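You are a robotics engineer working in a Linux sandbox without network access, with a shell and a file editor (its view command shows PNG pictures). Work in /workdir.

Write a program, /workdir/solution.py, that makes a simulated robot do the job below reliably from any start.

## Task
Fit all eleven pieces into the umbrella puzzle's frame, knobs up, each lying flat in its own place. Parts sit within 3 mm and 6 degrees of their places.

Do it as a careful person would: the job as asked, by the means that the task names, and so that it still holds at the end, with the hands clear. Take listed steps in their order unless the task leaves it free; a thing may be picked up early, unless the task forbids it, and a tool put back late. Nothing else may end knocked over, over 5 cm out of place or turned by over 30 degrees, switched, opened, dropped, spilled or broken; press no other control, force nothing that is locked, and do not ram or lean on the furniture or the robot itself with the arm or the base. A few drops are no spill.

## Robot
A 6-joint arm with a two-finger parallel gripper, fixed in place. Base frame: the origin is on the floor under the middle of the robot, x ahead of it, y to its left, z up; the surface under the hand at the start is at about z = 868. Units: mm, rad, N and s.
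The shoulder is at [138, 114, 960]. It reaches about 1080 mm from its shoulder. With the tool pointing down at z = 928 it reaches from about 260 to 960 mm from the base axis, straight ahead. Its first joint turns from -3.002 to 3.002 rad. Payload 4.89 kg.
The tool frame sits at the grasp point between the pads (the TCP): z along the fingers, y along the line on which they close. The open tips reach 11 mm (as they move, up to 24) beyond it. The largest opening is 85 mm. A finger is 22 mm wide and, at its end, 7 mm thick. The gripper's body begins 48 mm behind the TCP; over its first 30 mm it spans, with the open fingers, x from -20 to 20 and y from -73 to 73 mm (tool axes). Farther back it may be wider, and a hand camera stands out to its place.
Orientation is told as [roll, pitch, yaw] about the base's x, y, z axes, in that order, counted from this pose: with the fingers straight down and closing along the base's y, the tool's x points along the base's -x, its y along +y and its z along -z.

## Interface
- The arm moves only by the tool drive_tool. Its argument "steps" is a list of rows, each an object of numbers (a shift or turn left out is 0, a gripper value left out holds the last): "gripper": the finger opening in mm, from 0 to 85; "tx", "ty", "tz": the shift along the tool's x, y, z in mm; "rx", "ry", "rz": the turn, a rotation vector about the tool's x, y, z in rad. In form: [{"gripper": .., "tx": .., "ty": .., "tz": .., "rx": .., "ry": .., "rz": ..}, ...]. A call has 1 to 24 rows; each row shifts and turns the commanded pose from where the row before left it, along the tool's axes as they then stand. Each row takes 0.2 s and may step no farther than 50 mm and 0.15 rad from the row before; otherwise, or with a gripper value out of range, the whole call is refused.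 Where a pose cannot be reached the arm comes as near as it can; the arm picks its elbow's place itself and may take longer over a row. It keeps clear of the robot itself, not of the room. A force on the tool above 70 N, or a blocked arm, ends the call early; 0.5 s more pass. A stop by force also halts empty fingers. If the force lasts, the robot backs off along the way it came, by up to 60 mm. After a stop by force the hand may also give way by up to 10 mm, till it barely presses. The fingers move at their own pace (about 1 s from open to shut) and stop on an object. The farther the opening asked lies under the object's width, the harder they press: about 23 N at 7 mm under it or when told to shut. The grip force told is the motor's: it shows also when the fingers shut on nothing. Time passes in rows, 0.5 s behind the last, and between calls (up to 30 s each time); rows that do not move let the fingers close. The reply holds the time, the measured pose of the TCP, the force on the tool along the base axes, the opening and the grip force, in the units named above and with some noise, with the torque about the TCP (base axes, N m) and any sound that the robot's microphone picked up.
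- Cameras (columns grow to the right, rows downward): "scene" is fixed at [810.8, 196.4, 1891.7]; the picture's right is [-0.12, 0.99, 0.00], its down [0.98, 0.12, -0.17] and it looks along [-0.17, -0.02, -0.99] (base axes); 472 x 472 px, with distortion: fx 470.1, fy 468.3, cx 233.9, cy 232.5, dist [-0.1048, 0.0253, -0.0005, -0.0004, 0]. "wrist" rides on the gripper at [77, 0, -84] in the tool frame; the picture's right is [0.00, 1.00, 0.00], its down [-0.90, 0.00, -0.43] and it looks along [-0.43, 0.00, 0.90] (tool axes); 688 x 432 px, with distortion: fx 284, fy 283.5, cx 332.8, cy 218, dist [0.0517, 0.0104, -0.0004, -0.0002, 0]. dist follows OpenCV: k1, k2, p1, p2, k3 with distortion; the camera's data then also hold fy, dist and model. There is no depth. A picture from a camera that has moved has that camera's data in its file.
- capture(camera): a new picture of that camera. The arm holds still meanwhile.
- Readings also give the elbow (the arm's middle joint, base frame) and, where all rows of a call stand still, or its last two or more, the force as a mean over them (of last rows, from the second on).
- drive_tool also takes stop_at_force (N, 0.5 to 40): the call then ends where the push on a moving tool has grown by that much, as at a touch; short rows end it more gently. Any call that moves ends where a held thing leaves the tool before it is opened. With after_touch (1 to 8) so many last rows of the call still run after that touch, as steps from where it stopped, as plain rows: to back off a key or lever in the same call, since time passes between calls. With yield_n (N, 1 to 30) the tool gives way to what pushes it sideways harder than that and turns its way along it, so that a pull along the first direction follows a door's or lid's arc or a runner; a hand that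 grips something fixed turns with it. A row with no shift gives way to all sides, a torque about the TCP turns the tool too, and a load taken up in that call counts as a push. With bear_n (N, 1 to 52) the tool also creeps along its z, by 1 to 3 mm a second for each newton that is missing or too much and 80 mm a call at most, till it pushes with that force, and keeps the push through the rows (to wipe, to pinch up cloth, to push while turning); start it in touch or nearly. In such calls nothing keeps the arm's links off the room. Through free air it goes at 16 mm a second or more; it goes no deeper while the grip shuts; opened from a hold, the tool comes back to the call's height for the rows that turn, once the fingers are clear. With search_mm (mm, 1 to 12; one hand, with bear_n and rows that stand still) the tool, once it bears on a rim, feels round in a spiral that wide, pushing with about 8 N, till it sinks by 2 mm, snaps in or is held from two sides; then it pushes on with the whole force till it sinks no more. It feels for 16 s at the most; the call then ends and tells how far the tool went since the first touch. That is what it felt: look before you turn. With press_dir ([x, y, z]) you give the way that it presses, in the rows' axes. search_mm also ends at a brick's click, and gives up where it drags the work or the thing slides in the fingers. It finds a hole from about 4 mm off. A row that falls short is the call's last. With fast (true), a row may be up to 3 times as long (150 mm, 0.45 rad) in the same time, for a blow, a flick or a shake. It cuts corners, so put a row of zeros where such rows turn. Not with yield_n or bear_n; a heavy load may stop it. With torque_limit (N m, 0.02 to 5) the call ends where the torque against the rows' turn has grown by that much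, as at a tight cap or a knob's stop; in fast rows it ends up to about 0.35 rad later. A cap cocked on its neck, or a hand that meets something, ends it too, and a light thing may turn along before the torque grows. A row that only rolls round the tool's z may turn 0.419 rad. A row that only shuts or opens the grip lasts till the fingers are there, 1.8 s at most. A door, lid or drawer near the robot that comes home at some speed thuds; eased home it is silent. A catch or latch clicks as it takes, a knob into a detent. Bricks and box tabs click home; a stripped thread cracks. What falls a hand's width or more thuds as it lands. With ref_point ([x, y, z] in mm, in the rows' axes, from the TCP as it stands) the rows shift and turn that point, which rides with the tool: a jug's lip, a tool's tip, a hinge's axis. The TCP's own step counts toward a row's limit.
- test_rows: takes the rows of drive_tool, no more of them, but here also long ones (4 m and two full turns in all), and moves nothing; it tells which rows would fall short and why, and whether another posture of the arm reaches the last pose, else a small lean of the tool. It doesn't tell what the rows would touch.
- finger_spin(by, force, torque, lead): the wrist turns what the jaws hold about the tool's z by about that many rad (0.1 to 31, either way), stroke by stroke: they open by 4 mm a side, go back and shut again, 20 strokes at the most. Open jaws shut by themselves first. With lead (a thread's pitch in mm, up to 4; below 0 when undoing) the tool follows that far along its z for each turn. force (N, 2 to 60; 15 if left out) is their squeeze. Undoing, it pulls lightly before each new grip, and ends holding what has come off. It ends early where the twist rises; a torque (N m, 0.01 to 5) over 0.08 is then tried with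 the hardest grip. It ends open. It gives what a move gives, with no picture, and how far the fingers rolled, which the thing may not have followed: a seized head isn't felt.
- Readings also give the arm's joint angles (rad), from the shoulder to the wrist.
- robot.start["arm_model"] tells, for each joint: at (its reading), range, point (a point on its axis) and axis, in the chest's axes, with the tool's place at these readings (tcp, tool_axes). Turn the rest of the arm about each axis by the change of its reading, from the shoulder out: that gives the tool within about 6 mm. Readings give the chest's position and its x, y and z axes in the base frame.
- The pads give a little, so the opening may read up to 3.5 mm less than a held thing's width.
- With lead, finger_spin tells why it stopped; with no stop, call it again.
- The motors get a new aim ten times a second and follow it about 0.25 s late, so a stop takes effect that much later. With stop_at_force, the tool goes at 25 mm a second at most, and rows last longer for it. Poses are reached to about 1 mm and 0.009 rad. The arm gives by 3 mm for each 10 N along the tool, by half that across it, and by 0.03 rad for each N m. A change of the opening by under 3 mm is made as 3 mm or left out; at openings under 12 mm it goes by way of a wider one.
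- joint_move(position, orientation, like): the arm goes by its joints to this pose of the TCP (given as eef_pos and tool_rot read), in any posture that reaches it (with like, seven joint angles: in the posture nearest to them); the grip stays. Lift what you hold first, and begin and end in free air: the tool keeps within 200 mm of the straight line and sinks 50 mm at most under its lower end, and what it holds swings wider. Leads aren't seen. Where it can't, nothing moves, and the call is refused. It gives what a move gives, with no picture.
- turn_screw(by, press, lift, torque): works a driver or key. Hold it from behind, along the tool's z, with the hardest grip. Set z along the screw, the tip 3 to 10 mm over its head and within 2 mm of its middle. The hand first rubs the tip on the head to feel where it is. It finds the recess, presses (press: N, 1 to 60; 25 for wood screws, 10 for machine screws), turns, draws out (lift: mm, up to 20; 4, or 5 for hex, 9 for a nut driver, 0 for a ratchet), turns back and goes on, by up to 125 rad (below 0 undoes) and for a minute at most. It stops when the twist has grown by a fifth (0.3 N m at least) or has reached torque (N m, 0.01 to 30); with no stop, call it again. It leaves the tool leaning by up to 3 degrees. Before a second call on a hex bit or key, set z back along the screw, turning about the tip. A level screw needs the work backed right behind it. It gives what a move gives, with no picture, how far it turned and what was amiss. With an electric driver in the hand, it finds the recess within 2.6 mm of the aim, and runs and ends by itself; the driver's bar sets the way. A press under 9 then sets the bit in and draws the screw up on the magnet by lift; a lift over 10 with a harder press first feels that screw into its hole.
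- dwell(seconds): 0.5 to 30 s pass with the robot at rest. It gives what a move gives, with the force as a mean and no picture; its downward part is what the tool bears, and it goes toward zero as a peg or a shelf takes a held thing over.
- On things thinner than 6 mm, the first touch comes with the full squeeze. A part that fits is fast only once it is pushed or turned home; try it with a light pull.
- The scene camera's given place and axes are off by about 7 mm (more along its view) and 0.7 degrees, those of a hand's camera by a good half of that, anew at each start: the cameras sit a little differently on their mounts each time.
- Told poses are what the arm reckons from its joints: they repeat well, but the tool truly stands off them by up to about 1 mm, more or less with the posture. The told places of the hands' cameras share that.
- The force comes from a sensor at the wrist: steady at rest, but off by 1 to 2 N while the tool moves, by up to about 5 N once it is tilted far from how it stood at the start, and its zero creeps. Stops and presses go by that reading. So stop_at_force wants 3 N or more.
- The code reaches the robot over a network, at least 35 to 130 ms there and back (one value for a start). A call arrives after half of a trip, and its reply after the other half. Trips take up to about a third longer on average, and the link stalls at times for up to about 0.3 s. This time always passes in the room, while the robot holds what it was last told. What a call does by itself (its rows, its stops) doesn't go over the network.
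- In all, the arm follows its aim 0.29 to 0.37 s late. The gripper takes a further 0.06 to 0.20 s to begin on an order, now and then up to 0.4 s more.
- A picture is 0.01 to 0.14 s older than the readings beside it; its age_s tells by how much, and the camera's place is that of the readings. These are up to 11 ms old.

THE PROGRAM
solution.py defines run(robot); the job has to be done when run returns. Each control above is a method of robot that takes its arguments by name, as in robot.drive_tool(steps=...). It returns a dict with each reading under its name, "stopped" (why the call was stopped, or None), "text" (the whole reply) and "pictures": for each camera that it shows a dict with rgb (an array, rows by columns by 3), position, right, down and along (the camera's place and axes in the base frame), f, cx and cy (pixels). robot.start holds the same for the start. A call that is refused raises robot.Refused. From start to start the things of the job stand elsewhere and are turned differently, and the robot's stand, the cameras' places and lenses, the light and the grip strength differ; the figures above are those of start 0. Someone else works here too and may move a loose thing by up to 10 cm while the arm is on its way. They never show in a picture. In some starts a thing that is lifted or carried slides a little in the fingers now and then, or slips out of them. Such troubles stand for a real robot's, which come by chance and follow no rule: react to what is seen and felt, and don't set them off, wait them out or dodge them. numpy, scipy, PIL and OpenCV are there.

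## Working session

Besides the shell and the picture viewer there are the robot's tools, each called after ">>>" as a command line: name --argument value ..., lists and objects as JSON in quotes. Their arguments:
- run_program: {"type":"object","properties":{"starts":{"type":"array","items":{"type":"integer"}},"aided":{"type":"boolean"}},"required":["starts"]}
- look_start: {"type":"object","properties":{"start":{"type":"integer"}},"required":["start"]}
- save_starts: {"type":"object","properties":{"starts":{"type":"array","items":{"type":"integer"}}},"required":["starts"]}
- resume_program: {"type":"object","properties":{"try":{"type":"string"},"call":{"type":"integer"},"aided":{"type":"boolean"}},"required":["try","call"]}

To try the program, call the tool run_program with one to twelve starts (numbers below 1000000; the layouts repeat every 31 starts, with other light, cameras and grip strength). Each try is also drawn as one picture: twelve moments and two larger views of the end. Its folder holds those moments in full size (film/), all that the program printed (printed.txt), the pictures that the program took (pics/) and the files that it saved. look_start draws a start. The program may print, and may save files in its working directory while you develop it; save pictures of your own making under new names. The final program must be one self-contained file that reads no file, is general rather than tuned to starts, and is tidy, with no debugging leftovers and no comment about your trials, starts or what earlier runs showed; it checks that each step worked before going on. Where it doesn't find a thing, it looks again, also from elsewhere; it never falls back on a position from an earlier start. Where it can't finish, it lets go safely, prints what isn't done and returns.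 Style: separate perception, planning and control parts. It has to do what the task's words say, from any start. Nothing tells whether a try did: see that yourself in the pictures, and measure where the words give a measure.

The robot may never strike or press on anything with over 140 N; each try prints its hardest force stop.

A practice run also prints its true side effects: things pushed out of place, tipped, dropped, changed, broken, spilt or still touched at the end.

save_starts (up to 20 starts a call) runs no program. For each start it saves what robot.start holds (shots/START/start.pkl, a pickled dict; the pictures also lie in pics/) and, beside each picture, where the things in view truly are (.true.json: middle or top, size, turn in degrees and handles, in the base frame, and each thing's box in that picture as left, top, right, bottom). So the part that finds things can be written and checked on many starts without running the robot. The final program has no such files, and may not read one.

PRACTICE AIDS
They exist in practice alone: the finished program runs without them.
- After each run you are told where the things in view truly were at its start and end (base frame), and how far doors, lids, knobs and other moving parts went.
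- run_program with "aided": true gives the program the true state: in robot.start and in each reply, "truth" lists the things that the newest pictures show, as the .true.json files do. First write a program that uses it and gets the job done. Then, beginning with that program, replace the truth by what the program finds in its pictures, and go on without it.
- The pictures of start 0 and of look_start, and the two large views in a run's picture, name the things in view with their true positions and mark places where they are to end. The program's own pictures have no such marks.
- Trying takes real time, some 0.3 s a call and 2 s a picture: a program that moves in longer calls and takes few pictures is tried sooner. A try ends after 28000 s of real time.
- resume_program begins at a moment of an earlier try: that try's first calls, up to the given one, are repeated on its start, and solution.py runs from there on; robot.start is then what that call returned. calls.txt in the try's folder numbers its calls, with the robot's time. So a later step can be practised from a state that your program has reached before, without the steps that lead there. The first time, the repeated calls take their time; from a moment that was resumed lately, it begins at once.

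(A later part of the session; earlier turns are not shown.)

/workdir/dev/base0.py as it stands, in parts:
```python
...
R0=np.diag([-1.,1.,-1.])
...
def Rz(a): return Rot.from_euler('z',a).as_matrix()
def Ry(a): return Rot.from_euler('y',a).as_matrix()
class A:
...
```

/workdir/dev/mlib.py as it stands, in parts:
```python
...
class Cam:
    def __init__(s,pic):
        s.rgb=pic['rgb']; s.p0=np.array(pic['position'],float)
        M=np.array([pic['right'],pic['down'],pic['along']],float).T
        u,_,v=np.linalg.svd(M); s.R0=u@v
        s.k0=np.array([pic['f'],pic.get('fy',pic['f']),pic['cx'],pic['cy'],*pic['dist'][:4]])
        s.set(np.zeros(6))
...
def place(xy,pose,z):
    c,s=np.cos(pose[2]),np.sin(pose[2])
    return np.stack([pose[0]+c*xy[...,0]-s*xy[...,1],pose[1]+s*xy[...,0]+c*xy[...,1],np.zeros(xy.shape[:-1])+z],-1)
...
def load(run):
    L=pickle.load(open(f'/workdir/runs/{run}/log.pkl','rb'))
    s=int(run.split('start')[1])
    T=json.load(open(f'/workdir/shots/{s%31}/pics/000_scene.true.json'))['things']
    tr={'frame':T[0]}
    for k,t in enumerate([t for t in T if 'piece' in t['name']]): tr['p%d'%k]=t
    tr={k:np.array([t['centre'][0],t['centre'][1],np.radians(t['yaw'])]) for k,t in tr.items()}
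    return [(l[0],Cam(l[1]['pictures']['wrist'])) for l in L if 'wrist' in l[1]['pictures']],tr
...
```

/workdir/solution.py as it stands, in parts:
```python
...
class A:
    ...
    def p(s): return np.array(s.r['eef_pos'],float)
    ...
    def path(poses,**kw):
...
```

View /tmp/a.png

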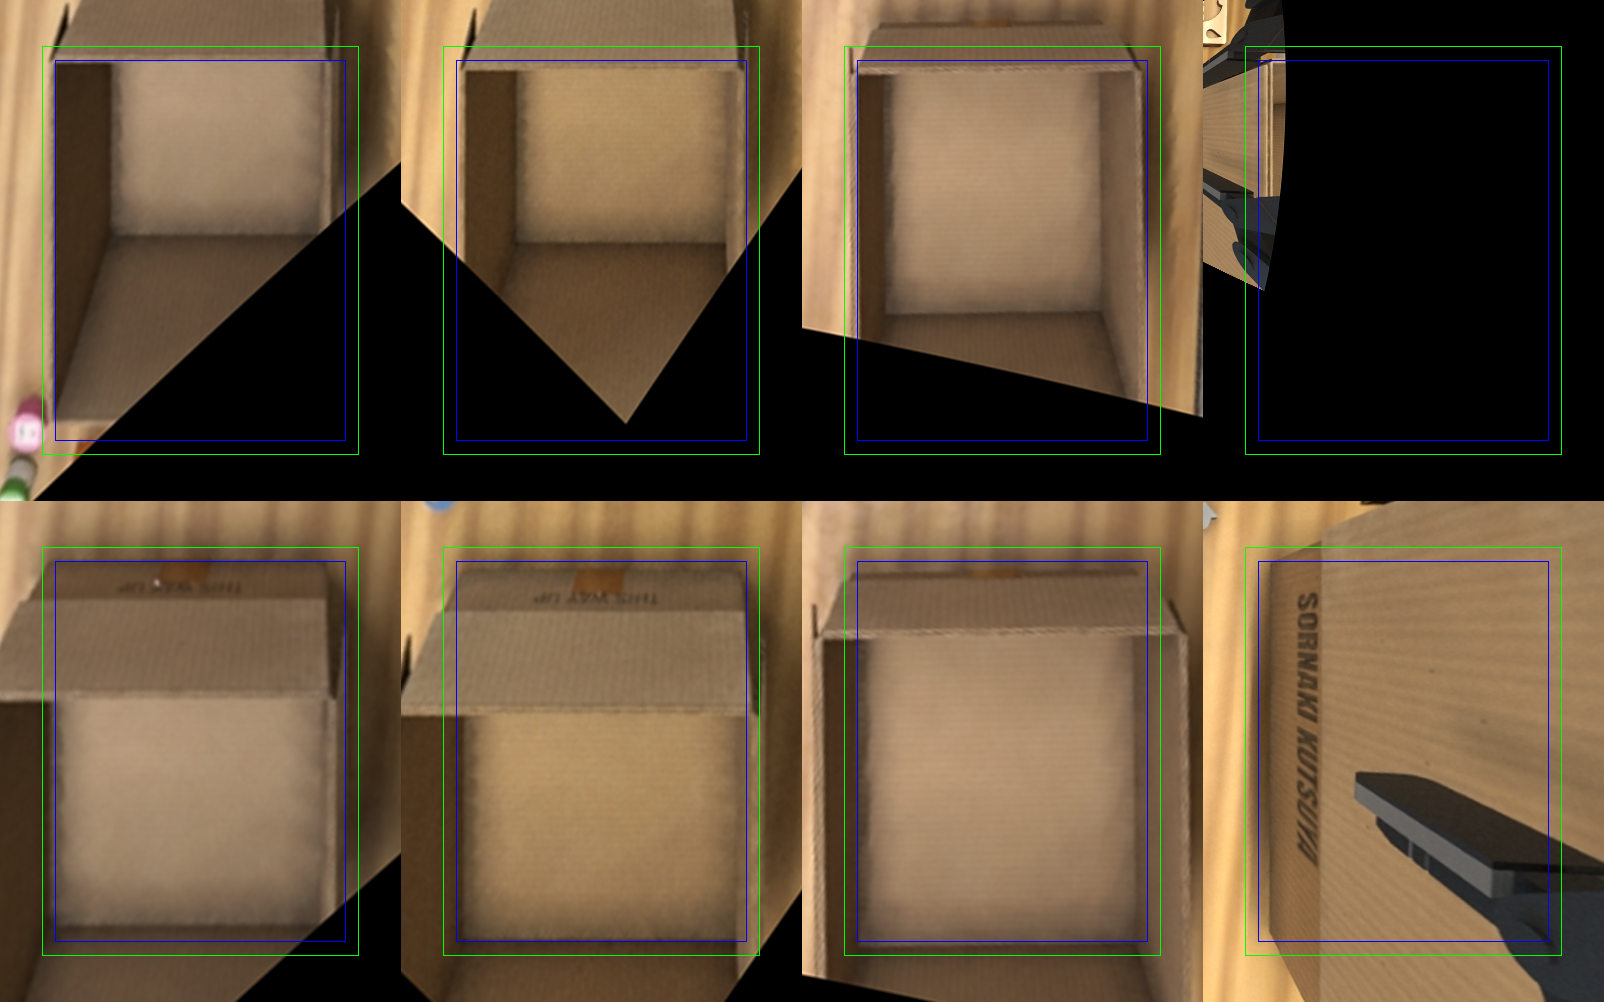

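```bash
cd /workdir/dev; cat > gen.py <<'E'
import pickle,textwrap,numpy as np
M=pickle.load(open('poly.pkl','rb'))
info={'red':('red panel','canopy',(0.62,0.28)),'orange':('orange panel','canopy',(0.25,-0.26)),'yellow':('yellow panel','canopy',(-0.06,-0.49)),
'green':('green panel','canopy',(-0.56,-0.23)),'purple':('purple panel','canopy',(0.14,0.91)),'handle':('handle','handle',(0.27,0.6)),
'white':('white cloud','cloud',(-0.2,0.4)),'grey':('grey cloud','cloud',(-0.23,0.42)),'large':('large raindrop','large',(-0.6,0.72)),'medium':('medium raindrop','medium',(-0.6,0.72)),'small':('small raindrop','small',(-0.6,0.72))}
print('PIECES = [')
for n,s,Q in M:
    if n=='handle': Q=Q+s-[-31.7,-42.3]; s=np.array([-31.7,-42.3])
    a,b,c=info[n]
    print(f'    Piece("{a}", "{b}", ({s[0]:.2f}, {s[1]:.2f}), {c}, [')
    t=' '.join(f'({x:.2f},~{y:.2f}),' for x,y in Q)[:-1]+']),'
    print(textwrap.fill(t,99,initial_indent=' '*8,subsequent_indent=' '*8,break_on_hyphens=False).replace('~',' '))
print(']')
E
cat > a_head.py <<'E'
"""Fit the eleven knobbed pieces of the umbrella puzzle into its frame.

Parts of this file: geometry, the puzzle's drawing, perception, planning, control, the job.
Poses are 4 x 4 matrices in the base frame; lengths are in mm and angles in rad. The pose of
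a piece is that of its top face at the foot of its knob, the frame's that of its top's middle.
"""
import itertools
from collections import namedtuple

import cv2
import numpy as np
from scipy import ndimage, optimize
from scipy.spatial import cKDTree
from scipy.spatial.transform import Rotation


# ================================================================== geometry

def shift(x=0.0, y=0.0, z=0.0):
    pose = np.eye(4)
    pose[:3, 3] = x, y, z
    return pose


def turn(x=0.0, y=0.0, z=0.0):
    pose = np.eye(4)
    pose[:3, :3] = cv2.Rodrigues(np.array([x, y, z], float))[0]
    return pose


def nudge(six):
    """A shift and a rotation vector as one pose."""
    return shift(*six[:3]) @ turn(*six[3:])


def offset(a, b):
    """The shift and rotation vector that lead from pose a to pose b, in a's axes."""
    d = np.linalg.inv(a) @ b
    return np.r_[d[:3, 3], Rotation.from_matrix(d[:3, :3]).as_rotvec()]


def flat(x, y, z, yaw):
    return shift(x, y, z) @ turn(z=yaw)


def yaw_of(pose):
    return float(np.arctan2(pose[1, 0] - pose[0, 1], pose[0, 0] + pose[1, 1]))


def tilt_of(pose):
    return float(np.arccos(np.clip(pose[2, 2], -1, 1)))


def levelled(pose, z):
    return flat(pose[0, 3], pose[1, 3], z, yaw_of(pose))


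def apart(a, b):
    """The level distance between two poses."""
    return float(np.linalg.norm(a[:2, 3] - b[:2, 3]))


def put(pose, points, z=0.0):
    """Points given in a pose's axes, in its parent's; 2-D points lie at height z."""
    points = np.asarray(points, float)
    if points.shape[-1] == 2:
        return points @ pose[:3, :2].T + (pose[:3, 3] + z * pose[:3, 2])
    return points @ pose[:3, :3].T + pose[:3, 3]


def unit(vectors):
    return vectors / (np.linalg.norm(vectors, axis=-1, keepdims=True) + 1e-12)


def rectangle(half_x, half_y):
    return np.array([(-1, -1), (1, -1), (1, 1), (-1, 1)], float) * (half_x, half_y)


def circle(radius, count=16):
    angles = np.linspace(0, 2 * np.pi, count, endpoint=False)
    return radius * np.stack([np.cos(angles), np.sin(angles)], 1)


def trace(polygon, step):
    """Points along an anticlockwise polygon, and the outward normals there."""
    points, normals = [], []
    for a, b in zip(polygon, np.roll(polygon, -1, 0)):
        count = int(round(np.linalg.norm(b - a) / step))
        along = unit(b - a)
        points += [a + (b - a) * (i + 0.5) / count for i in range(count)]
        normals += [(along[1], -along[0])] * count
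    return np.array(points), np.array(normals)


# ================================================================== the puzzle's drawing

TABLE_Z = 868.0                 # nominal; measured anew with the hand camera
FRAME_HEIGHT = 15.0
FRAME_HALF = (120.0, 95.0)
THICKNESS = 6.0                 # of a piece; also the depth of the pockets
PLAY = 0.57                     # between a piece and its pocket's wall
KNOB_RADIUS = 6.0
KNOB_HEIGHT = 19.0
BOX_HEIGHT = 240.0              # the cardboard box that stands beside the work
BOX_RIM = (183.0, 139.0)        # its half sizes at the rim
BOX_FLAPS = (204.0, 159.0)      # and over the hanging flaps


class Piece:
    """A piece: its pocket, its knob's seat in the frame, its outline round the knob, and its
    tint (log red/green and log blue/green, less those of the wooden table)."""

    def __init__(self, name, pocket, seat, tint, outline):
        self.name, self.pocket = name, pocket
        self.seat = shift(*seat)
        self.tint = np.array(tint)
        self.outline = np.array(outline)
        self.points, self.normals = trace(self.outline, 1.2)
        self.radius = float(np.linalg.norm(self.outline, axis=1).max())
        inner = self.points - 2.5 * self.normals
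        roomy = cKDTree(self.points).query(inner)[0] > 2.2
        self.face = inner[roomy & (np.linalg.norm(inner, axis=1) > KNOB_RADIUS + 1)]


#PIECES#


def frame_edges():
    """The edges of the frame's top: points, normals off the wood, and the piece at each."""
    points, normals = trace(rectangle(*FRAME_HALF), 2.4)
    straight = (np.abs(points) < np.array(FRAME_HALF) - 9).any(1)
    parts = [(points[straight], normals[straight], np.full(straight.sum(), -1))]
    for index, piece in enumerate(PIECES):
        rim = piece.points + piece.seat[:2, 3] + PLAY * piece.normals
        others = np.vstack([p.points + p.seat[:2, 3] for p in PIECES if p is not piece])
        wall = np.flatnonzero(cKDTree(others).query(rim)[0] > 2)[::2]
        parts.append((rim[wall], -piece.normals[wall], np.full(len(wall), index)))
    return [np.concatenate(column) for column in zip(*parts)]


FRAME_POINTS, FRAME_NORMALS, FRAME_OWNER = frame_edges()
E
python3 - <<'E'
import subprocess
s=open('a_head.py').read().replace('#PIECES#',subprocess.check_output(['python3','gen.py'],text=True).strip())
open('a_head.py','w').write(s)
E
cat > b_see.py <<'E'
# ================================================================== perception

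Fit = namedtuple("Fit", "pose support seen")   # shares of the outline: on an edge, in view
Edges = namedtuple("Edges", "pixels normals weights visible")

ON_A_PLANE = (20, 20, 0.3, 0.003, 0.003, 0.5)  # how far a fit may stray: shifts, turns


def finger_blocks(opening):
    """Convex blocks, as corner points in the tool's axes, that cover both fingers."""
    gap = opening / 2
    tip = float(np.interp(opening, [0, 24, 40, 60, 85], [24.2, 24.1, 22.5, 19, 11.5]))
    slices = [[(11, gap, gap + 7.5, tip), (11, gap, gap + 7.5, tip - 38)],
              [(11, gap + 6, gap + 9, tip), (11, gap + 6, gap + 15, tip - 8),
               (11, gap + 1, gap + 15, tip - 38)],
              [(14, gap + 2, gap + 20, tip - 36), (14, gap + 1, gap + 34, tip - 60)],
              [(20, gap + 8, gap + 28, tip - 38), (20, 2, 75, -48), (20, 2, 75, -70)]]
    return [np.array([(x, side * y, z) for half, inner, outer, z in block
                      for x in (-half, half) for y in (inner, outer)])
            for side in (-1, 1) for block in slices]


def chroma(rgb):
    logs = np.log(np.maximum(rgb, 0) + 8.0)
    return np.stack([logs[..., 0] - logs[..., 1], logs[..., 2] - logs[..., 1]], -1)


class View:
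    """A picture, its camera, and a mask of what the fingers leave free."""

    def __init__(self, picture, mount=np.eye(4), tool=None, opening=None):
        self.image = cv2.GaussianBlur(np.asarray(picture["rgb"], np.float32), (0, 0), 0.6)
        axes = np.array([picture["right"], picture["down"], picture["along"]], float).T
        self.told = shift(*picture["position"])
        self.told[:3, :3] = Rotation.from_matrix(axes).as_matrix()
        self.focal = np.array([picture["f"], picture.get("fy", picture["f"])], float)
        self.centre = np.array([picture["cx"], picture["cy"]], float)
        self.dist = np.asarray(picture.get("dist", np.zeros(5)), float)
        self.tool, self.opening = tool, opening
        self.remount(mount)

    def remount(self, mount):
        """Take account of how the camera sits off its told place."""
        self.pose = self.told @ mount
        self.free = np.zeros(self.image.shape[:2], np.uint8)
        self.free[2:-2, 2:-2] = 1
        if self.tool is not None:
            for block in finger_blocks(self.opening):
                self.cover(self.free, put(self.tool, block))

    def project(self, points, pose=None):
        pose = self.pose if pose is None else pose
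        local = (points - pose[:3, 3]) @ pose[:3, :3]
        depth = np.maximum(local[..., 2], 0.25 * np.hypot(local[..., 0], local[..., 1]) + 1e-6)
        x, y = local[..., 0] / depth, local[..., 1] / depth
        k1, k2, p1, p2, k3 = self.dist
        r2 = x * x + y * y
        near = np.minimum(r2, 2.5)
        gain = 1 + near * (k1 + near * (k2 + near * k3))
        bent = np.stack([x * gain + 2 * p1 * x * y + p2 * (r2 + 2 * x * x),
                         y * gain + 2 * p2 * x * y + p1 * (r2 + 2 * y * y)], -1)
        return bent * self.focal + self.centre

    def cover(self, mask, points, convex=True):
        """Blank out in a mask what a body with these corners hides."""
        pixels = np.round(self.project(points)).astype(np.int32)
        pixels = cv2.convexHull(pixels) if convex else pixels
        cv2.fillPoly(mask, [pixels], 0)
        cv2.polylines(mask, [pixels], True, 0, 2)

    def without(self, knobs=(), bodies=()):
        """The free mask less the knobs at some poses and some (piece, pose) bodies."""
        mask = self.free.copy()
        ring = circle(KNOB_RADIUS)
        for pose in knobs:
            self.cover(mask, np.vstack([put(pose, 0.8 * ring), put(pose, ring, KNOB_HEIGHT)]))
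        for piece, pose in bodies:
            for z in (0, -THICKNESS / 2, -THICKNESS):
                self.cover(mask, put(pose, piece.outline, z), convex=False)
        return mask

    def colours(self, pixels):
        grid = np.float32(pixels).reshape(len(pixels), -1, 2)
        found = cv2.remap(self.image, grid, None, cv2.INTER_CUBIC, None, cv2.BORDER_REPLICATE)
        return found.reshape(pixels.shape[:-1] + (3,))

    def shows(self, pixels, mask=None):
        grid = np.float32(pixels).reshape(len(pixels), -1, 2)
        found = cv2.remap(self.free if mask is None else mask, grid, None, cv2.INTER_NEAREST)
        return found.reshape(pixels.shape[:-1]) > 0


class Chart:
    """A view redrawn to scale on a square of a level plane: columns along x, rows along y."""

    def __init__(self, view, middle, half, z, step):
        ticks = np.arange(-half, half + step / 2, step)
        self.step = step
        self.xy = np.stack(np.meshgrid(ticks + middle[0], ticks + middle[1]), -1)
        pixels = view.project(put(np.eye(4), self.xy, z))
        self.image, self.valid = view.colours(pixels), view.shows(pixels)

    def edge_field(self, blur):
        """Edges as complex numbers: their sharpness (0 to 1) at twice their normals' angle."""
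        logs = np.log(np.maximum(self.image, 0) + 20)
        slope = cv2.Sobel(logs, cv2.CV_32F, 1, 0) + 1j * cv2.Sobel(logs, cv2.CV_32F, 0, 1)
        field = (slope ** 2).mean(2) * ndimage.binary_erosion(self.valid, iterations=2)
        return ndimage.gaussian_filter(field / (np.abs(field) + 0.25 ** 2), blur)

    def edge_match(self, field, points, normals, yaw):
        """How well an outline, turned by yaw, lies on edges with its middle at each cell."""
        rotation = turn(z=yaw)[:2, :2]
        cells = np.round(points @ rotation.T / self.step).astype(int)
        size = np.abs(cells).max()
        kernel = np.zeros((2 * size + 1, 2 * size + 1), complex)
        doubled = (normals @ rotation.T @ (1, 1j)) ** 2 / len(points)
        np.add.at(kernel, (cells[:, 1] + size, cells[:, 0] + size), doubled)
        return correlate(field.real, kernel.real) + correlate(field.imag, kernel.imag)

    def peak(self, score):
        cell = np.unravel_index(np.argmax(score), score.shape)
        return float(score[cell]), *self.xy[cell]


def correlate(image, kernel):
    return cv2.filter2D(np.float32(image), -1, np.float32(kernel),
                        borderType=cv2.BORDER_CONSTANT)


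def find_edges(view, points, normals, pose, reach, mask, face=None):
    """Seek the edge of a face within reach (pixels) of each point of its outline. The face
    has the given chroma, or, with none given, is brighter than what lies beside it."""
    pixels = view.project(put(pose, points))
    along = unit(view.project(put(pose, points + normals[:, ::-1] * (-0.1, 0.1))) - pixels)
    across = along[:, ::-1] * (-1, 1)
    step, margin = 0.5, 4
    ticks = np.arange(-reach - margin * step, reach + (margin + 0.5) * step, step)
    profile = view.colours(pixels[:, None] + ticks[:, None] * across[:, None])
    slope = ndimage.gaussian_filter1d(profile, 0.9, axis=1, order=1, mode="nearest") / step
    inside = profile[:, :-2 * margin]
    if face is None:
        strength, likeness = np.maximum(-slope.mean(2), 0), 1.0
    else:
        strength = np.sqrt((slope ** 2).mean(2))
        spread = 0.1 + 0.2 * np.linalg.norm(face)
        likeness = np.exp(-((chroma(inside) - face) ** 2).sum(2) / (2 * spread ** 2))
    before, here, after = (strength[:, margin + d:len(ticks) - margin + d] for d in (-1, 0, 1))
    contrast = here / (inside.mean(2) + 25)
    merit = (here > before) * (here >= after) * likeness * contrast ** 2 / (contrast ** 2 + 0.002)
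    ticks = ticks[margin:-margin]
    best = np.arange(len(points)), np.argmax(merit * np.exp(-0.25 * (ticks / reach) ** 2), 1)
    bend = np.minimum(before[best] - 2 * here[best] + after[best], -1e-6)
    found = ticks[best[1]] + step * np.clip((before[best] - after[best]) / (2 * bend), -1, 1)
    visible = view.shows(pixels + 1.5 * across, mask) & view.shows(pixels - 1.5 * across, mask)
    weights = np.where(visible & (merit[best] > 0.12), merit[best], 0)
    return Edges(pixels + found[:, None] * across, across, weights, visible)


def edge_errors(view, points, pose, edges, camera=None):
    return ((view.project(put(pose, points), camera) - edges.pixels) * edges.normals).sum(1)


def robust_solve(errors, weights, values, spread, scale, rounds=3):
    """Gauss-Newton steps on pixel errors, with values expected within spread of zero."""
    probes = np.diag(np.minimum(np.asarray(spread, float) * 1e-2, 1e-3))
    prior = 1 / np.asarray(spread, float) ** 2
    for _ in range(rounds):
        now = errors(values)
        slopes = np.stack([(errors(values + p) - now) / p.sum() for p in probes], 1)
        weighted = slopes.T * (2 * weights / (1 + (now / scale) ** 2) ** 2)
        values = values - np.linalg.solve(weighted @ slopes + np.diag(prior),
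                                          weighted @ now + prior * values)
    return values


def fit_outline(view, points, normals, guess, spread, reaches, mask, face=None, trust=1.0):
    """Draw an outline on to the edges in a view, seeking them ever nearer by."""
    values = np.zeros(6)
    for reach in reaches:
        edges = find_edges(view, points, normals, guess @ nudge(values), reach, mask, face)
        values = robust_solve(lambda v: edge_errors(view, points, guess @ nudge(v), edges),
                              edges.weights * trust, values, spread, 0.6 * reach)
    pose = guess @ nudge(values)
    good = (edges.weights > 0) & (np.abs(edge_errors(view, points, pose, edges)) < 0.8)
    return Fit(pose, good.sum() / max(edges.visible.sum(), 1), edges.visible.mean())


def fit_frame(view, guess, reaches=(5, 3, 1.5), seated=(), loose=(), spread=ON_A_PLANE):
    """The frame's pose, with some pieces in it and some (piece, pose) pairs above it."""
    knobs = [guess @ piece.seat for piece in seated] + [pose for _, pose in loose]
    trust = np.where(np.isin(FRAME_OWNER, [PIECES.index(p) for p in seated]), 0.1, 1.0)
    return fit_outline(view, FRAME_POINTS, FRAME_NORMALS, guess, spread, reaches,
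                       view.without(knobs, loose), trust=trust)


def find_frame(view, middle, half, z, seated=(), loose=()):
    """Search a square for the frame, turned any way."""
    chart = Chart(view, middle, half, z, 3.0)
    field = chart.edge_field(1.0)
    peaks = sorted((*chart.peak(chart.edge_match(field, FRAME_POINTS, FRAME_NORMALS, yaw)), yaw)
                   for yaw in np.radians(np.arange(0, 360, 3)))
    fits = [fit_frame(view, flat(x, y, z, yaw), (6, 3, 1.5), seated, loose,
                      (20, 20, 4, 0.01, 0.01, 0.5)) for _, x, y, yaw in peaks[-5:]]
    return max(fits, key=lambda fit: fit.support * min(fit.seen, 0.4))


def calibrate(views, guesses, frame):
    """From views of the frame all round: how the hand camera sits, and the frame's pose."""
    values = np.zeros(10)
    spread = (4, 4, 4, 0.01, 0.01, 0.01, 30, 30, 3, 0.2)

    def frame_at(v):
        return frame @ flat(*v[6:])

    def errors(v):
        return np.concatenate([edge_errors(view, FRAME_POINTS, frame_at(v), found,
                                           view.told @ nudge(v[:6]))
                               for view, found in zip(views, edges)])

    edges = [find_edges(view, FRAME_POINTS, FRAME_NORMALS, guess, 1.5, view.free)
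             for view, guess in zip(views, guesses)]
    weights = np.concatenate([found.weights for found in edges])
    for scale in (100, 5, 1.5):
        values = robust_solve(errors, weights, values, spread, scale)
    return nudge(values[:6]), frame_at(values), np.median(np.abs(errors(values)[weights > 0]))


def table_chroma(views, frame):
    """The chroma of the table round the frame, against which tints are judged."""
    ring = np.vstack([trace(rectangle(*np.add(FRAME_HALF, gap)), 5)[0] for gap in (30, 50, 70)])
    samples = []
    for view in views:
        pixels = view.project(put(frame, ring, -FRAME_HEIGHT))
        samples.append(chroma(view.colours(pixels))[view.shows(pixels)])
    return np.median(np.vstack(samples), 0)


def tint_match(piece, tints):
    """From 0 to 1: how like the piece's paint some tints are."""
    full = np.linalg.norm(piece.tint)
    along = tints @ piece.tint / full
    aside = np.abs(tints @ (piece.tint[::-1] * (-1, 1))) / full
    return (np.clip((along / full - 0.2) / 0.45, 0, 1)
            * np.clip(2 - aside / (0.04 + 0.25 * np.abs(along)), 0, 1)
            * np.clip(4 - 2 * along / full, 0, 1))


def fit_piece(view, piece, guess, wood, reaches=(4, 2.5, 1.5), spread=ON_A_PLANE, mask=None):
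    """A piece's pose near a guess; no support where its paint does not show there."""
    mask = view.without([guess]) if mask is None else mask
    pixels = view.project(put(guess, piece.face))
    shades = chroma(view.colours(pixels))[view.shows(pixels, mask)]
    painted = tint_match(piece, shades - wood) > 0.4
    if painted.sum() < max(3, 0.3 * len(shades)):
        return Fit(guess, 0.0, len(shades) / len(pixels))
    return fit_outline(view, piece.points, piece.normals, guess, spread, reaches, mask,
                       np.median(shades[painted], 0))


def stencil(piece, yaw, step):
    """A kernel that adds up a turned piece's face and takes off a band round it."""
    fine = 4
    size = int((piece.radius + 8) / step)
    canvas = np.zeros(((2 * size + 1) * fine,) * 2, np.uint8)
    middle = len(canvas) // 2
    corners = np.int32(np.round(put(turn(z=yaw), piece.outline)[:, :2] * fine / step + middle))
    face = cv2.fillPoly(canvas.copy(), [corners], 1)
    band = cv2.polylines(canvas, [corners], True, 1, int(10 * fine / step)) > face
    cv2.circle(face, (middle, middle), int(KNOB_RADIUS * fine / step), 0, -1)
    kernel = face / face.sum() - band / band.sum()
    return cv2.resize(kernel, (2 * size + 1,) * 2, interpolation=cv2.INTER_AREA) * fine ** 2


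def find_piece(view, chart, z, piece, wood):
    """The best fit of a piece that lies knob up anywhere on a chart drawn at height z."""
    paint = tint_match(piece, chroma(chart.image) - wood) * chart.valid
    yaws = np.radians(np.arange(0, 360, 10))
    scores = np.stack([correlate(paint, stencil(piece, yaw, chart.step)) for yaw in yaws])
    best = Fit(None, 0.0, 0.0)
    near = int(8 / chart.step)
    for _ in range(8):
        k, row, column = np.unravel_index(np.argmax(scores), scores.shape)
        if scores[k, row, column] < 0.2 or merit_of(best) > 0.9:
            break
        scores[np.arange(k - 2, k + 3) % len(yaws), max(row - near, 0):row + near + 1,
               max(column - near, 0):column + near + 1] = 0
        fit = fit_piece(view, piece, flat(*chart.xy[row, column], z, yaws[k]), wood, (5, 3))
        fit = fit_piece(view, piece, levelled(fit.pose, z), wood, (2, 1.5))
        best = max(best, fit, key=merit_of)
    return best


def merit_of(fit):
    return fit.support * min(1.0, fit.seen / 0.6)


def find_box(views, middle, half, table_z, yaws):
    """The pose of the box's foot, from the edges of its rim and of its bottom, and a score."""
    points, normals = trace(rectangle(*BOX_RIM), 4.0)
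    layers = []
    for view in views:
        for height, weight in ((BOX_HEIGHT, 1.0), (0.0, 0.6)):
            chart = Chart(view, middle, half, table_z + height, 4.0)
            field = chart.edge_field(1.0)
            layers.append(weight * (field - ndimage.gaussian_filter(field, 6)))
    field = sum(layers)
    score, x, y, yaw = max((*chart.peak(chart.edge_match(field, points, normals, yaw)), yaw)
                           for yaw in yaws)
    return flat(x, y, table_z, yaw), score


def find_table_edge(view, frame, wood, table_z, yaws):
    """Where the table's wood ends along a straight line, seen from the frame towards one of
    the yaws: a pose on that line whose x axis points off the table."""
    out, along = np.meshgrid(np.arange(90.0, 700, 3), np.arange(-300.0, 301, 6))
    best = (-np.inf, None)
    for yaw in yaws:
        axes = flat(frame[0, 3], frame[1, 3], table_z, yaw)
        pixels = view.project(put(axes, np.stack([out, along], -1)))
        colours, shown = view.colours(pixels), view.shows(pixels)
        wooden = np.exp(-((chroma(colours) - wood) ** 2).sum(2) / (2 * 0.13 ** 2))
        drop = ((wooden[:, :-6] - wooden[:, 6:]) * shown[:, 6:]).mean(0)
        drop = ndimage.gaussian_filter1d(drop, 1.5)
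        k = int(np.argmax(drop))
        if drop[k] > best[0]:
            best = (drop[k], axes @ shift(out[0, k + 3]))
    return best[1], best[0]
E
cat > build.py <<'E'
import sys,os
os.chdir('/workdir/dev')
s='\n\n'.join(open(f).read().rstrip()+'\n' for f in ('a_head.py','b_see.py','c_plan.py','d_ctl.py') if os.path.exists(f))
open('sol.py','w').write(s)
if 'dbg' in sys.argv: s+='\n\n'+open('z_dbg.py').read()
for a in sys.argv[1:]:
    if a.endswith('.py'): s+='\n\n'+open(a).read()
if len(sys.argv)>1: open('../solution.py','w').write(s)
E
cat > t1.py <<'E'
from sol import *
import pickle,json,time
np.set_printoptions(suppress=True,linewidth=200)
W={}
for s in range(40):
    d=pickle.load(open(f'../shots/{s}/start.pkl','rb')); v=View(d['pictures']['scene'])
    T=json.load(open(f'../shots/{s}/pics/000_scene.true.json'))['things']
    t=time.time()
    mid=v.pose[:2,3]+v.pose[:2,2]*(883-v.pose[2,3])/v.pose[2,2]
    f=find_frame(v,mid,700,883)
    F=flat(*T[0]['centre'][:2],883,np.radians(T[0]['yaw']))
    e=offset(F,f.pose)
    v.remount(np.linalg.inv(v.told)@F@np.linalg.inv(levelled(f.pose,f.pose[2,3]))@v.told)
    wood=table_chroma([v],F)
    b,sc=find_box([v],F[:2,3],900,868,np.radians(np.arange(0,180,2)))
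    w,ws=find_table_edge(v,F,wood,868,np.arctan2(F[1,3],F[0,3])+np.radians(np.arange(-60,61,1.)))
    o=offset(w,b)
    print(s,'frame %.2f %.2f'%f[1:],e[:3].round(0),'box %.2f'%sc,b[:2,3].round(),round(np.degrees(yaw_of(b))),'wall %.2f'%ws,round(np.degrees(yaw_of(w))),round(o[0]),'%.1fs'%(time.time()-t))
    W[s]=(F,b,w)
pickle.dump(W,open('worlds.pkl','wb'))
E
python3 build.py; python3 t1.py
```

```text
0 frame 1.00 1.00 [  2. -10.   2.] box 0.35 [730. 273.] 90 wall 0.61 0 -362 6.1s
1 frame 1.00 1.00 [ 4. -7. -7.] box 0.31 [849. 207.] 0 wall 0.62 -1 -342 5.7s
2 frame 1.00 1.00 [10. -4. 14.] box 0.39 [763. 139.] 90 wall 0.50 -1 -382 5.9s
3 frame 1.00 1.00 [ 4. 14.  4.] box 0.33 [852. 100.] 0 wall 0.77 0 -241 5.3s
4 frame 1.00 1.00 [  2. -12.  -4.] box 0.39 [ 564. -510.] 90 wall 0.71 -91 -379 5.4s
5 frame 1.00 1.00 [-8. -9. 15.] box 0.33 [812. -62.] 90 wall 0.60 0 -182 5.5s
6 frame 1.00 1.00 [6. 7. 4.] box 0.32 [ 771. -469.] 94 wall 0.48 0 -275 5.6s
7 frame 1.00 1.00 [ 7.  1. 14.] box 0.31 [913. -45.] 2 wall 0.38 0 -282 6.0s
8 frame 1.00 1.00 [ 3. -4. -1.] box 0.30 [761. 241.] 0 wall 0.72 0 -330 6.5s
9 frame 1.00 1.00 [14. 12. -5.] box 0.31 [721. 168.] 0 wall 0.28 0 -316 5.8s
10 frame 1.00 1.00 [10.  1.  4.] box 0.33 [709. 196.] 0 wall 0.53 0 -385 5.6s
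11 frame 1.00 1.00 [-1. 11. -5.] box 0.33 [708. 250.] 0 wall 0.60 0 -485 5.5s
12 frame 1.00 1.00 [5. 2. 2.] box 0.27 [781.  86.] 90 wall 0.71 0 -312 5.5s
13 frame 1.00 1.00 [ 12. -14.   8.] box 0.29 [647. 434.] 88 wall 0.69 -1 -448 7.9s
14 frame 1.00 1.00 [-12.  -2. -20.] box 0.32 [611. 560.] 0 wall 0.81 0 -529 7.7s
15 frame 1.00 1.00 [ 7. 14.  3.] box 0.39 [ 820. -467.] 92 wall 0.64 0 -275 6.3s
16 frame 1.00 1.00 [11. -2.  1.] box 0.27 [ 702. -126.] 134 wall 0.75 45 -382 5.4s
17 frame 1.00 1.00 [ 5. 13. -9.] box 0.35 [862. 153.] 88 wall 0.67 -1 -184 5.9s
18 frame 1.00 1.00 [-2.  4.  5.] box 0.37 [ 723. -270.] 94 wall 0.75 0 -270 6.0s
19 frame 1.00 1.00 [3. 1. 3.] box 0.36 [601. 188.] 94 wall 0.71 0 -439 5.6s
20 frame 1.00 1.00 [ -2. -15.  -2.] box 0.48 [ 828. -514.] 94 wall 0.57 1 -273 5.8s
21 frame 1.00 1.00 [ 6. -8. -3.] box 0.29 [819. 121.] 0 wall 0.37 -3 -283 5.9s
22 frame 1.00 1.00 [-23.  -5.  10.] box 0.38 [733. -19.] 90 wall 0.80 0 -455 6.3s
23 frame 1.00 1.00 [-16.  -2.   0.] box 0.33 [805. 473.] 90 wall 0.77 -1 -291 6.0s
24 frame 1.00 1.00 [ 2.  5. -0.] box 0.33 [ 769. -518.] 92 wall 0.71 -1 -267 5.9s
25 frame 1.00 1.00 [ -1. -13.   1.] box 0.33 [758. 245.] 0 wall 0.82 -1 -335 5.9s
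26 frame 1.00 1.00 [-11.  -5.   3.] box 0.33 [ 853. -151.] 92 wall 0.80 0 -237 6.0s
27 frame 1.00 1.00 [-3.  3.  7.] box 0.30 [663. 280.] 0 wall 0.68 -1 -378 6.1s
28 frame 1.00 1.00 [16.  1. 10.] box 0.33 [779. 151.] 90 wall 0.58 0 -366 6.3s
29 frame 1.00 1.00 [5. 8. 7.] box 0.41 [607. -11.] 90 wall 0.74 0 -434 6.7s
30 frame 1.00 1.00 [-13.  -6.  -2.] box 0.37 [ 867. -367.] 94 wall 0.64 -1 -272 7.8s
31 frame 1.00 1.00 [-1. 15.  9.] box 0.29 [662. 353.] 92 wall 0.68 0 -430 6.5s
32 frame 1.00 1.00 [-5.  3. 12.] box 0.28 [837. 567.] 90 wall 0.68 -1 -360 5.6s
33 frame 1.00 1.00 [-4.  4.  6.] box 0.41 [ 871. -465.] 94 wall 0.65 0 -271 5.6s
34 frame 1.00 1.00 [-2.  2. 11.] box 0.31 [ 828. -468.] 94 wall 0.63 0 -265 5.4s
35 frame 1.00 1.00 [ 3.  8. -2.] box 0.47 [ -68. -618.] 2 wall 0.79 -91 -269 5.7s
36 frame 1.00 1.00 [ 2. -8.  1.] box 0.36 [ 724. -567.] 94 wall 0.61 0 -272 5.4s
37 frame 1.00 1.00 [-7. -1. -6.] box 0.44 [ 771. -461.] 94 wall 0.65 -1 -262 5.5s
38 frame 1.00 1.00 [ 7. -4.  3.] box 0.51 [757.  67.] 90 wall 0.72 0 -431 5.5s
39 frame 1.00 1.00 [  3. -16.  15.] box 0.35 [ 821. -419.] 94 wall 0.74 0 -270 5.6s
```

```bash
cd /workdir; python3 - <<'E'
import numpy as np
np.set_printoptions(suppress=True,linewidth=200)
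L=open('runs/006_start5/out.txt').read().split('\n')
rng=np.random.default_rng(0)
for i in (11,13):
    E=np.array([list(map(float,e.split(','))) for e in L[i].split()])
    c=np.array([rng.uniform(-.6,.6,2) for _ in range(14)])
    for a in (0,1): print('cmd',c[:,a].round(2)); print('got',(c[:,a]+E[:,a]).round(2))
E
```

```text
cmd [ 0.16 -0.55  0.38  0.13  0.05  0.38  0.43  0.28  0.44 -0.24 -0.57  0.2   0.14  0.6 ]
got [-0.84 -1.55  0.08  0.13 -0.05 -0.22 -0.37 -0.82 -0.86 -0.74 -1.77 -0.7  -0.66 -0.  ]
cmd [-0.28 -0.58  0.5   0.28  0.52 -0.6  -0.56 -0.39  0.05 -0.09 -0.45  0.18 -0.14  0.58]
got [ 0.22 -0.28  0.6   0.68  0.72 -0.7  -0.76  0.11  0.25  0.31 -0.25  0.18  0.16  0.78]
cmd [ 0.22  0.23 -0.44  0.03 -0.02  0.52  0.09  0.11 -0.13 -0.33 -0.5   0.34  0.45 -0.2 ]
got [-0.68 -0.67 -0.74 -0.77 -0.82 -0.58 -0.61 -0.59 -1.23 -0.73 -0.7  -0.06 -0.15 -0.4 ]
cmd [ 0.18 -0.13  0.27 -0.23  0.47 -0.17 -0.21 -0.19  0.47  0.15  0.4  -0.31 -0.53 -0.42]
got [ 0.58  0.67  0.67  0.67  0.67  0.13  0.29  0.31  1.07  0.35  0.3  -0.31 -0.33  0.18]
```

```bash
cd /workdir; cat dev/base0.py - > solution.py <<'E'
def run(robot):
    np.set_printoptions(suppress=True,linewidth=250)
    a=A(robot)
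    out=open('out.txt','w')
    C=[a.p,a.R]
    def path(poses,extra=0,**kw):
        rows=[]
        for p,R in poses:
            p=np.array(p,float)
            d=p-C[0]; w=Rot.from_matrix(C[1].T@R).as_rotvec()
            n=int(max(1,np.ceil(np.linalg.norm(d)/45),np.ceil(np.linalg.norm(w)/0.14)))
            for i in range(n):
                rows.append(dict(zip(['tx','ty','tz','rx','ry','rz'],map(float,list(C[1].T@d/n)+list(w/n))))); C[1]=C[1]@Rot.from_rotvec(w/n).as_matrix()
            C[0]=p
        a.r=robot.drive_tool(steps=rows+[{'tx':0}]*extra,**kw)
        return a.p
    path([(a.p+[0,0,50],R0)]);path([([600,100,1200],R0)])
    p=np.array([800,100,940.]);R=Rz(1)@R0@Ry(0.45)
    path([(p,R)],2);p0=path([(p,R)])
    def rep(t,E):
        E=np.array(E)-p0; print(t,file=out)
        for k in range(3): print('  ',' '.join('%d'%round(10*e) for e in E[:,k]),file=out)
    ramp=np.r_[np.arange(0,1.5,.1),np.arange(1.5,0,-.1)]
    rep('x',[path([(p+[x,0,2.4*(i%2==0)],R)]) for i,x in enumerate(ramp)])
    rep('y',[path([(p+[0,x,2.4*(i%2==0)],R)]) for i,x in enumerate(ramp)])
    rep('x from side',[path([(p+[x+3,3,3],R),(p+[x,0,0],R)],1) for i,x in enumerate(ramp)])
    rep('y from side',[path([(p+[3,x+3,3],R),(p+[0,x,0],R)],1) for i,x in enumerate(ramp)])
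    rep('down 1',[path([(p+[0,0,-i],R)]) for i in range(20)])
    rep('up 2.4',[path([(p+[0,0,-20+i*2.4],R)]) for i in range(20)])
    out.close()
E
```

```text
(no output)
```

>>> run_program --starts '[5]' --aided true

```text
start 5: the program ran to its end; ended at 177 s after 164 calls; force stops 0; side effects: none; picture: runs/007_start5/film.png
truly, at the start (base frame, mm): puzzle frame middle [748.0, 30.0, 875.0], turned -2.0 degrees; canopy piece middle [660.0, -186.0, 880.0], turned 161.0 degrees; canopy piece middle [539.0, 79.0, 880.0], turned 152.0 degrees; canopy piece middle [640.0, 196.0, 880.0], turned -176.0 degrees; canopy piece middle [515.0, 221.0, 880.0], turned -152.0 degrees; canopy piece middle [833.0, 206.0, 880.0], turned -108.0 degrees; handle piece middle [837.0, -207.0, 880.0], turned 60.0 degrees; cloud piece middle [537.0, -30.0, 880.0], turned -36.0 degrees; cloud piece middle [541.0, -132.0, 880.0], turned 61.0 degrees; large raindrop piece middle [630.0, -307.0, 880.0], turned 123.0 degrees; medium raindrop piece middle [746.0, 204.0, 880.0], turned -4.0 degrees; small raindrop piece middle [744.0, -227.0, 880.0], turned -105.0 degrees
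truly, at the end (base frame, mm): puzzle frame middle [748.0, 30.0, 875.0], turned -2.0 degrees; canopy piece middle [660.0, -186.0, 880.0], turned 161.0 degrees; canopy piece middle [539.0, 79.0, 880.0], turned 152.0 degrees; canopy piece middle [640.0, 196.0, 880.0], turned -176.0 degrees; canopy piece middle [515.0, 221.0, 880.0], turned -152.0 degrees; canopy piece middle [833.0, 206.0, 880.0], turned -108.0 degrees; handle piece middle [837.0, -207.0, 880.0], turned 60.0 degrees; cloud piece middle [537.0, -30.0, 880.0], turned -36.0 degrees; cloud piece middle [541.0, -132.0, 880.0], turned 61.0 degrees; large raindrop piece middle [630.0, -307.0, 880.0], turned 123.0 degrees; medium raindrop piece middle [746.0, 204.0, 880.0], turned -4.0 degrees; small raindrop piece middle [744.0, -227.0, 880.0], turned -105.0 degrees
truly, parts that move: first bench drawer slides from 0 (shut) to 360 (open) mm: 0 at the start, 0 to 0 on the way, 0 at the end
```

```bash
cd /workdir; cat runs/007_start5/out.txt
```

```text
x
   -3 2 8 8 9 8 10 13 12 20 21 18 19 22 20 19 18 20 19 21 19 21 9 11 10 10 10 5 5 5
   0 2 6 4 5 5 -6 -3 -3 0 2 1 1 1 1 2 1 4 3 1 1 1 -4 -5 -4 -4 -4 6 4 5
   21 -2 19 0 22 0 21 0 23 0 24 2 25 2 24 4 24 0 24 2 23 2 24 4 27 4 25 -5 25 -7
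y
   5 5 5 5 4 6 5 4 3 0 0 0 -2 0 -1 1 -2 -1 -2 -2 -1 1 3 3 5 6 4 3 3 5
   6 7 8 5 8 6 8 7 7 17 14 15 18 18 17 15 18 15 14 15 18 16 7 7 7 6 5 7 7 7
   26 -3 27 -3 26 -3 21 -1 20 0 22 0 21 2 21 0 23 2 22 0 21 1 21 -2 22 1 21 1 21 2
x from side
   2 5 9 8 10 9 15 15 14 18 18 18 25 21 22 27 28 26 25 21 18 18 18 18 17 16 20 18 14 13
   5 -2 1 0 0 0 2 1 0 0 -2 -1 4 4 2 6 5 3 4 11 9 9 9 6 6 6 9 8 16 12
   2 -1 1 1 -7 -5 -6 -5 -5 -3 -3 -4 -5 -8 -6 -9 -6 -7 -8 -6 -9 -8 -5 -7 -7 -7 -7 -6 -2 -4
y from side
   12 12 6 10 10 10 10 9 8 7 10 8 8 13 11 4 7 7 8 8 7 15 15 14 16 15 15 21 18 18
   11 11 17 19 20 17 17 18 19 20 21 31 27 30 29 36 38 37 35 34 33 25 24 24 25 24 23 26 24 22
   -3 -11 -9 -11 -8 -8 -10 -9 -9 -11 -13 -7 -8 -9 -10 -10 -9 -6 -13 -12 -10 -19 -16 -14 -10 -10 -10 -12 -14 -12
down 1
   18 20 18 16 18 19 19 19 19 17 16 19 18 19 18 19 17 18 18 19
   22 23 22 22 20 23 21 23 23 22 22 21 23 22 22 24 22 22 21 21
   -13 -23 -34 -45 -55 -65 -74 -82 -96 -105 -115 -126 -136 -146 -145 -165 -174 -185 -195 -195
up 2.4
   18 18 18 19 17 15 17 17 15 16 17 16 19 17 18 18 17 17 21 22
   23 22 24 21 21 23 21 22 22 23 21 23 22 21 20 23 21 23 22 23
   -214 -184 -160 -140 -111 -92 -69 -40 -19 4 33 57 76 106 126 148 178 198 221 250
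```

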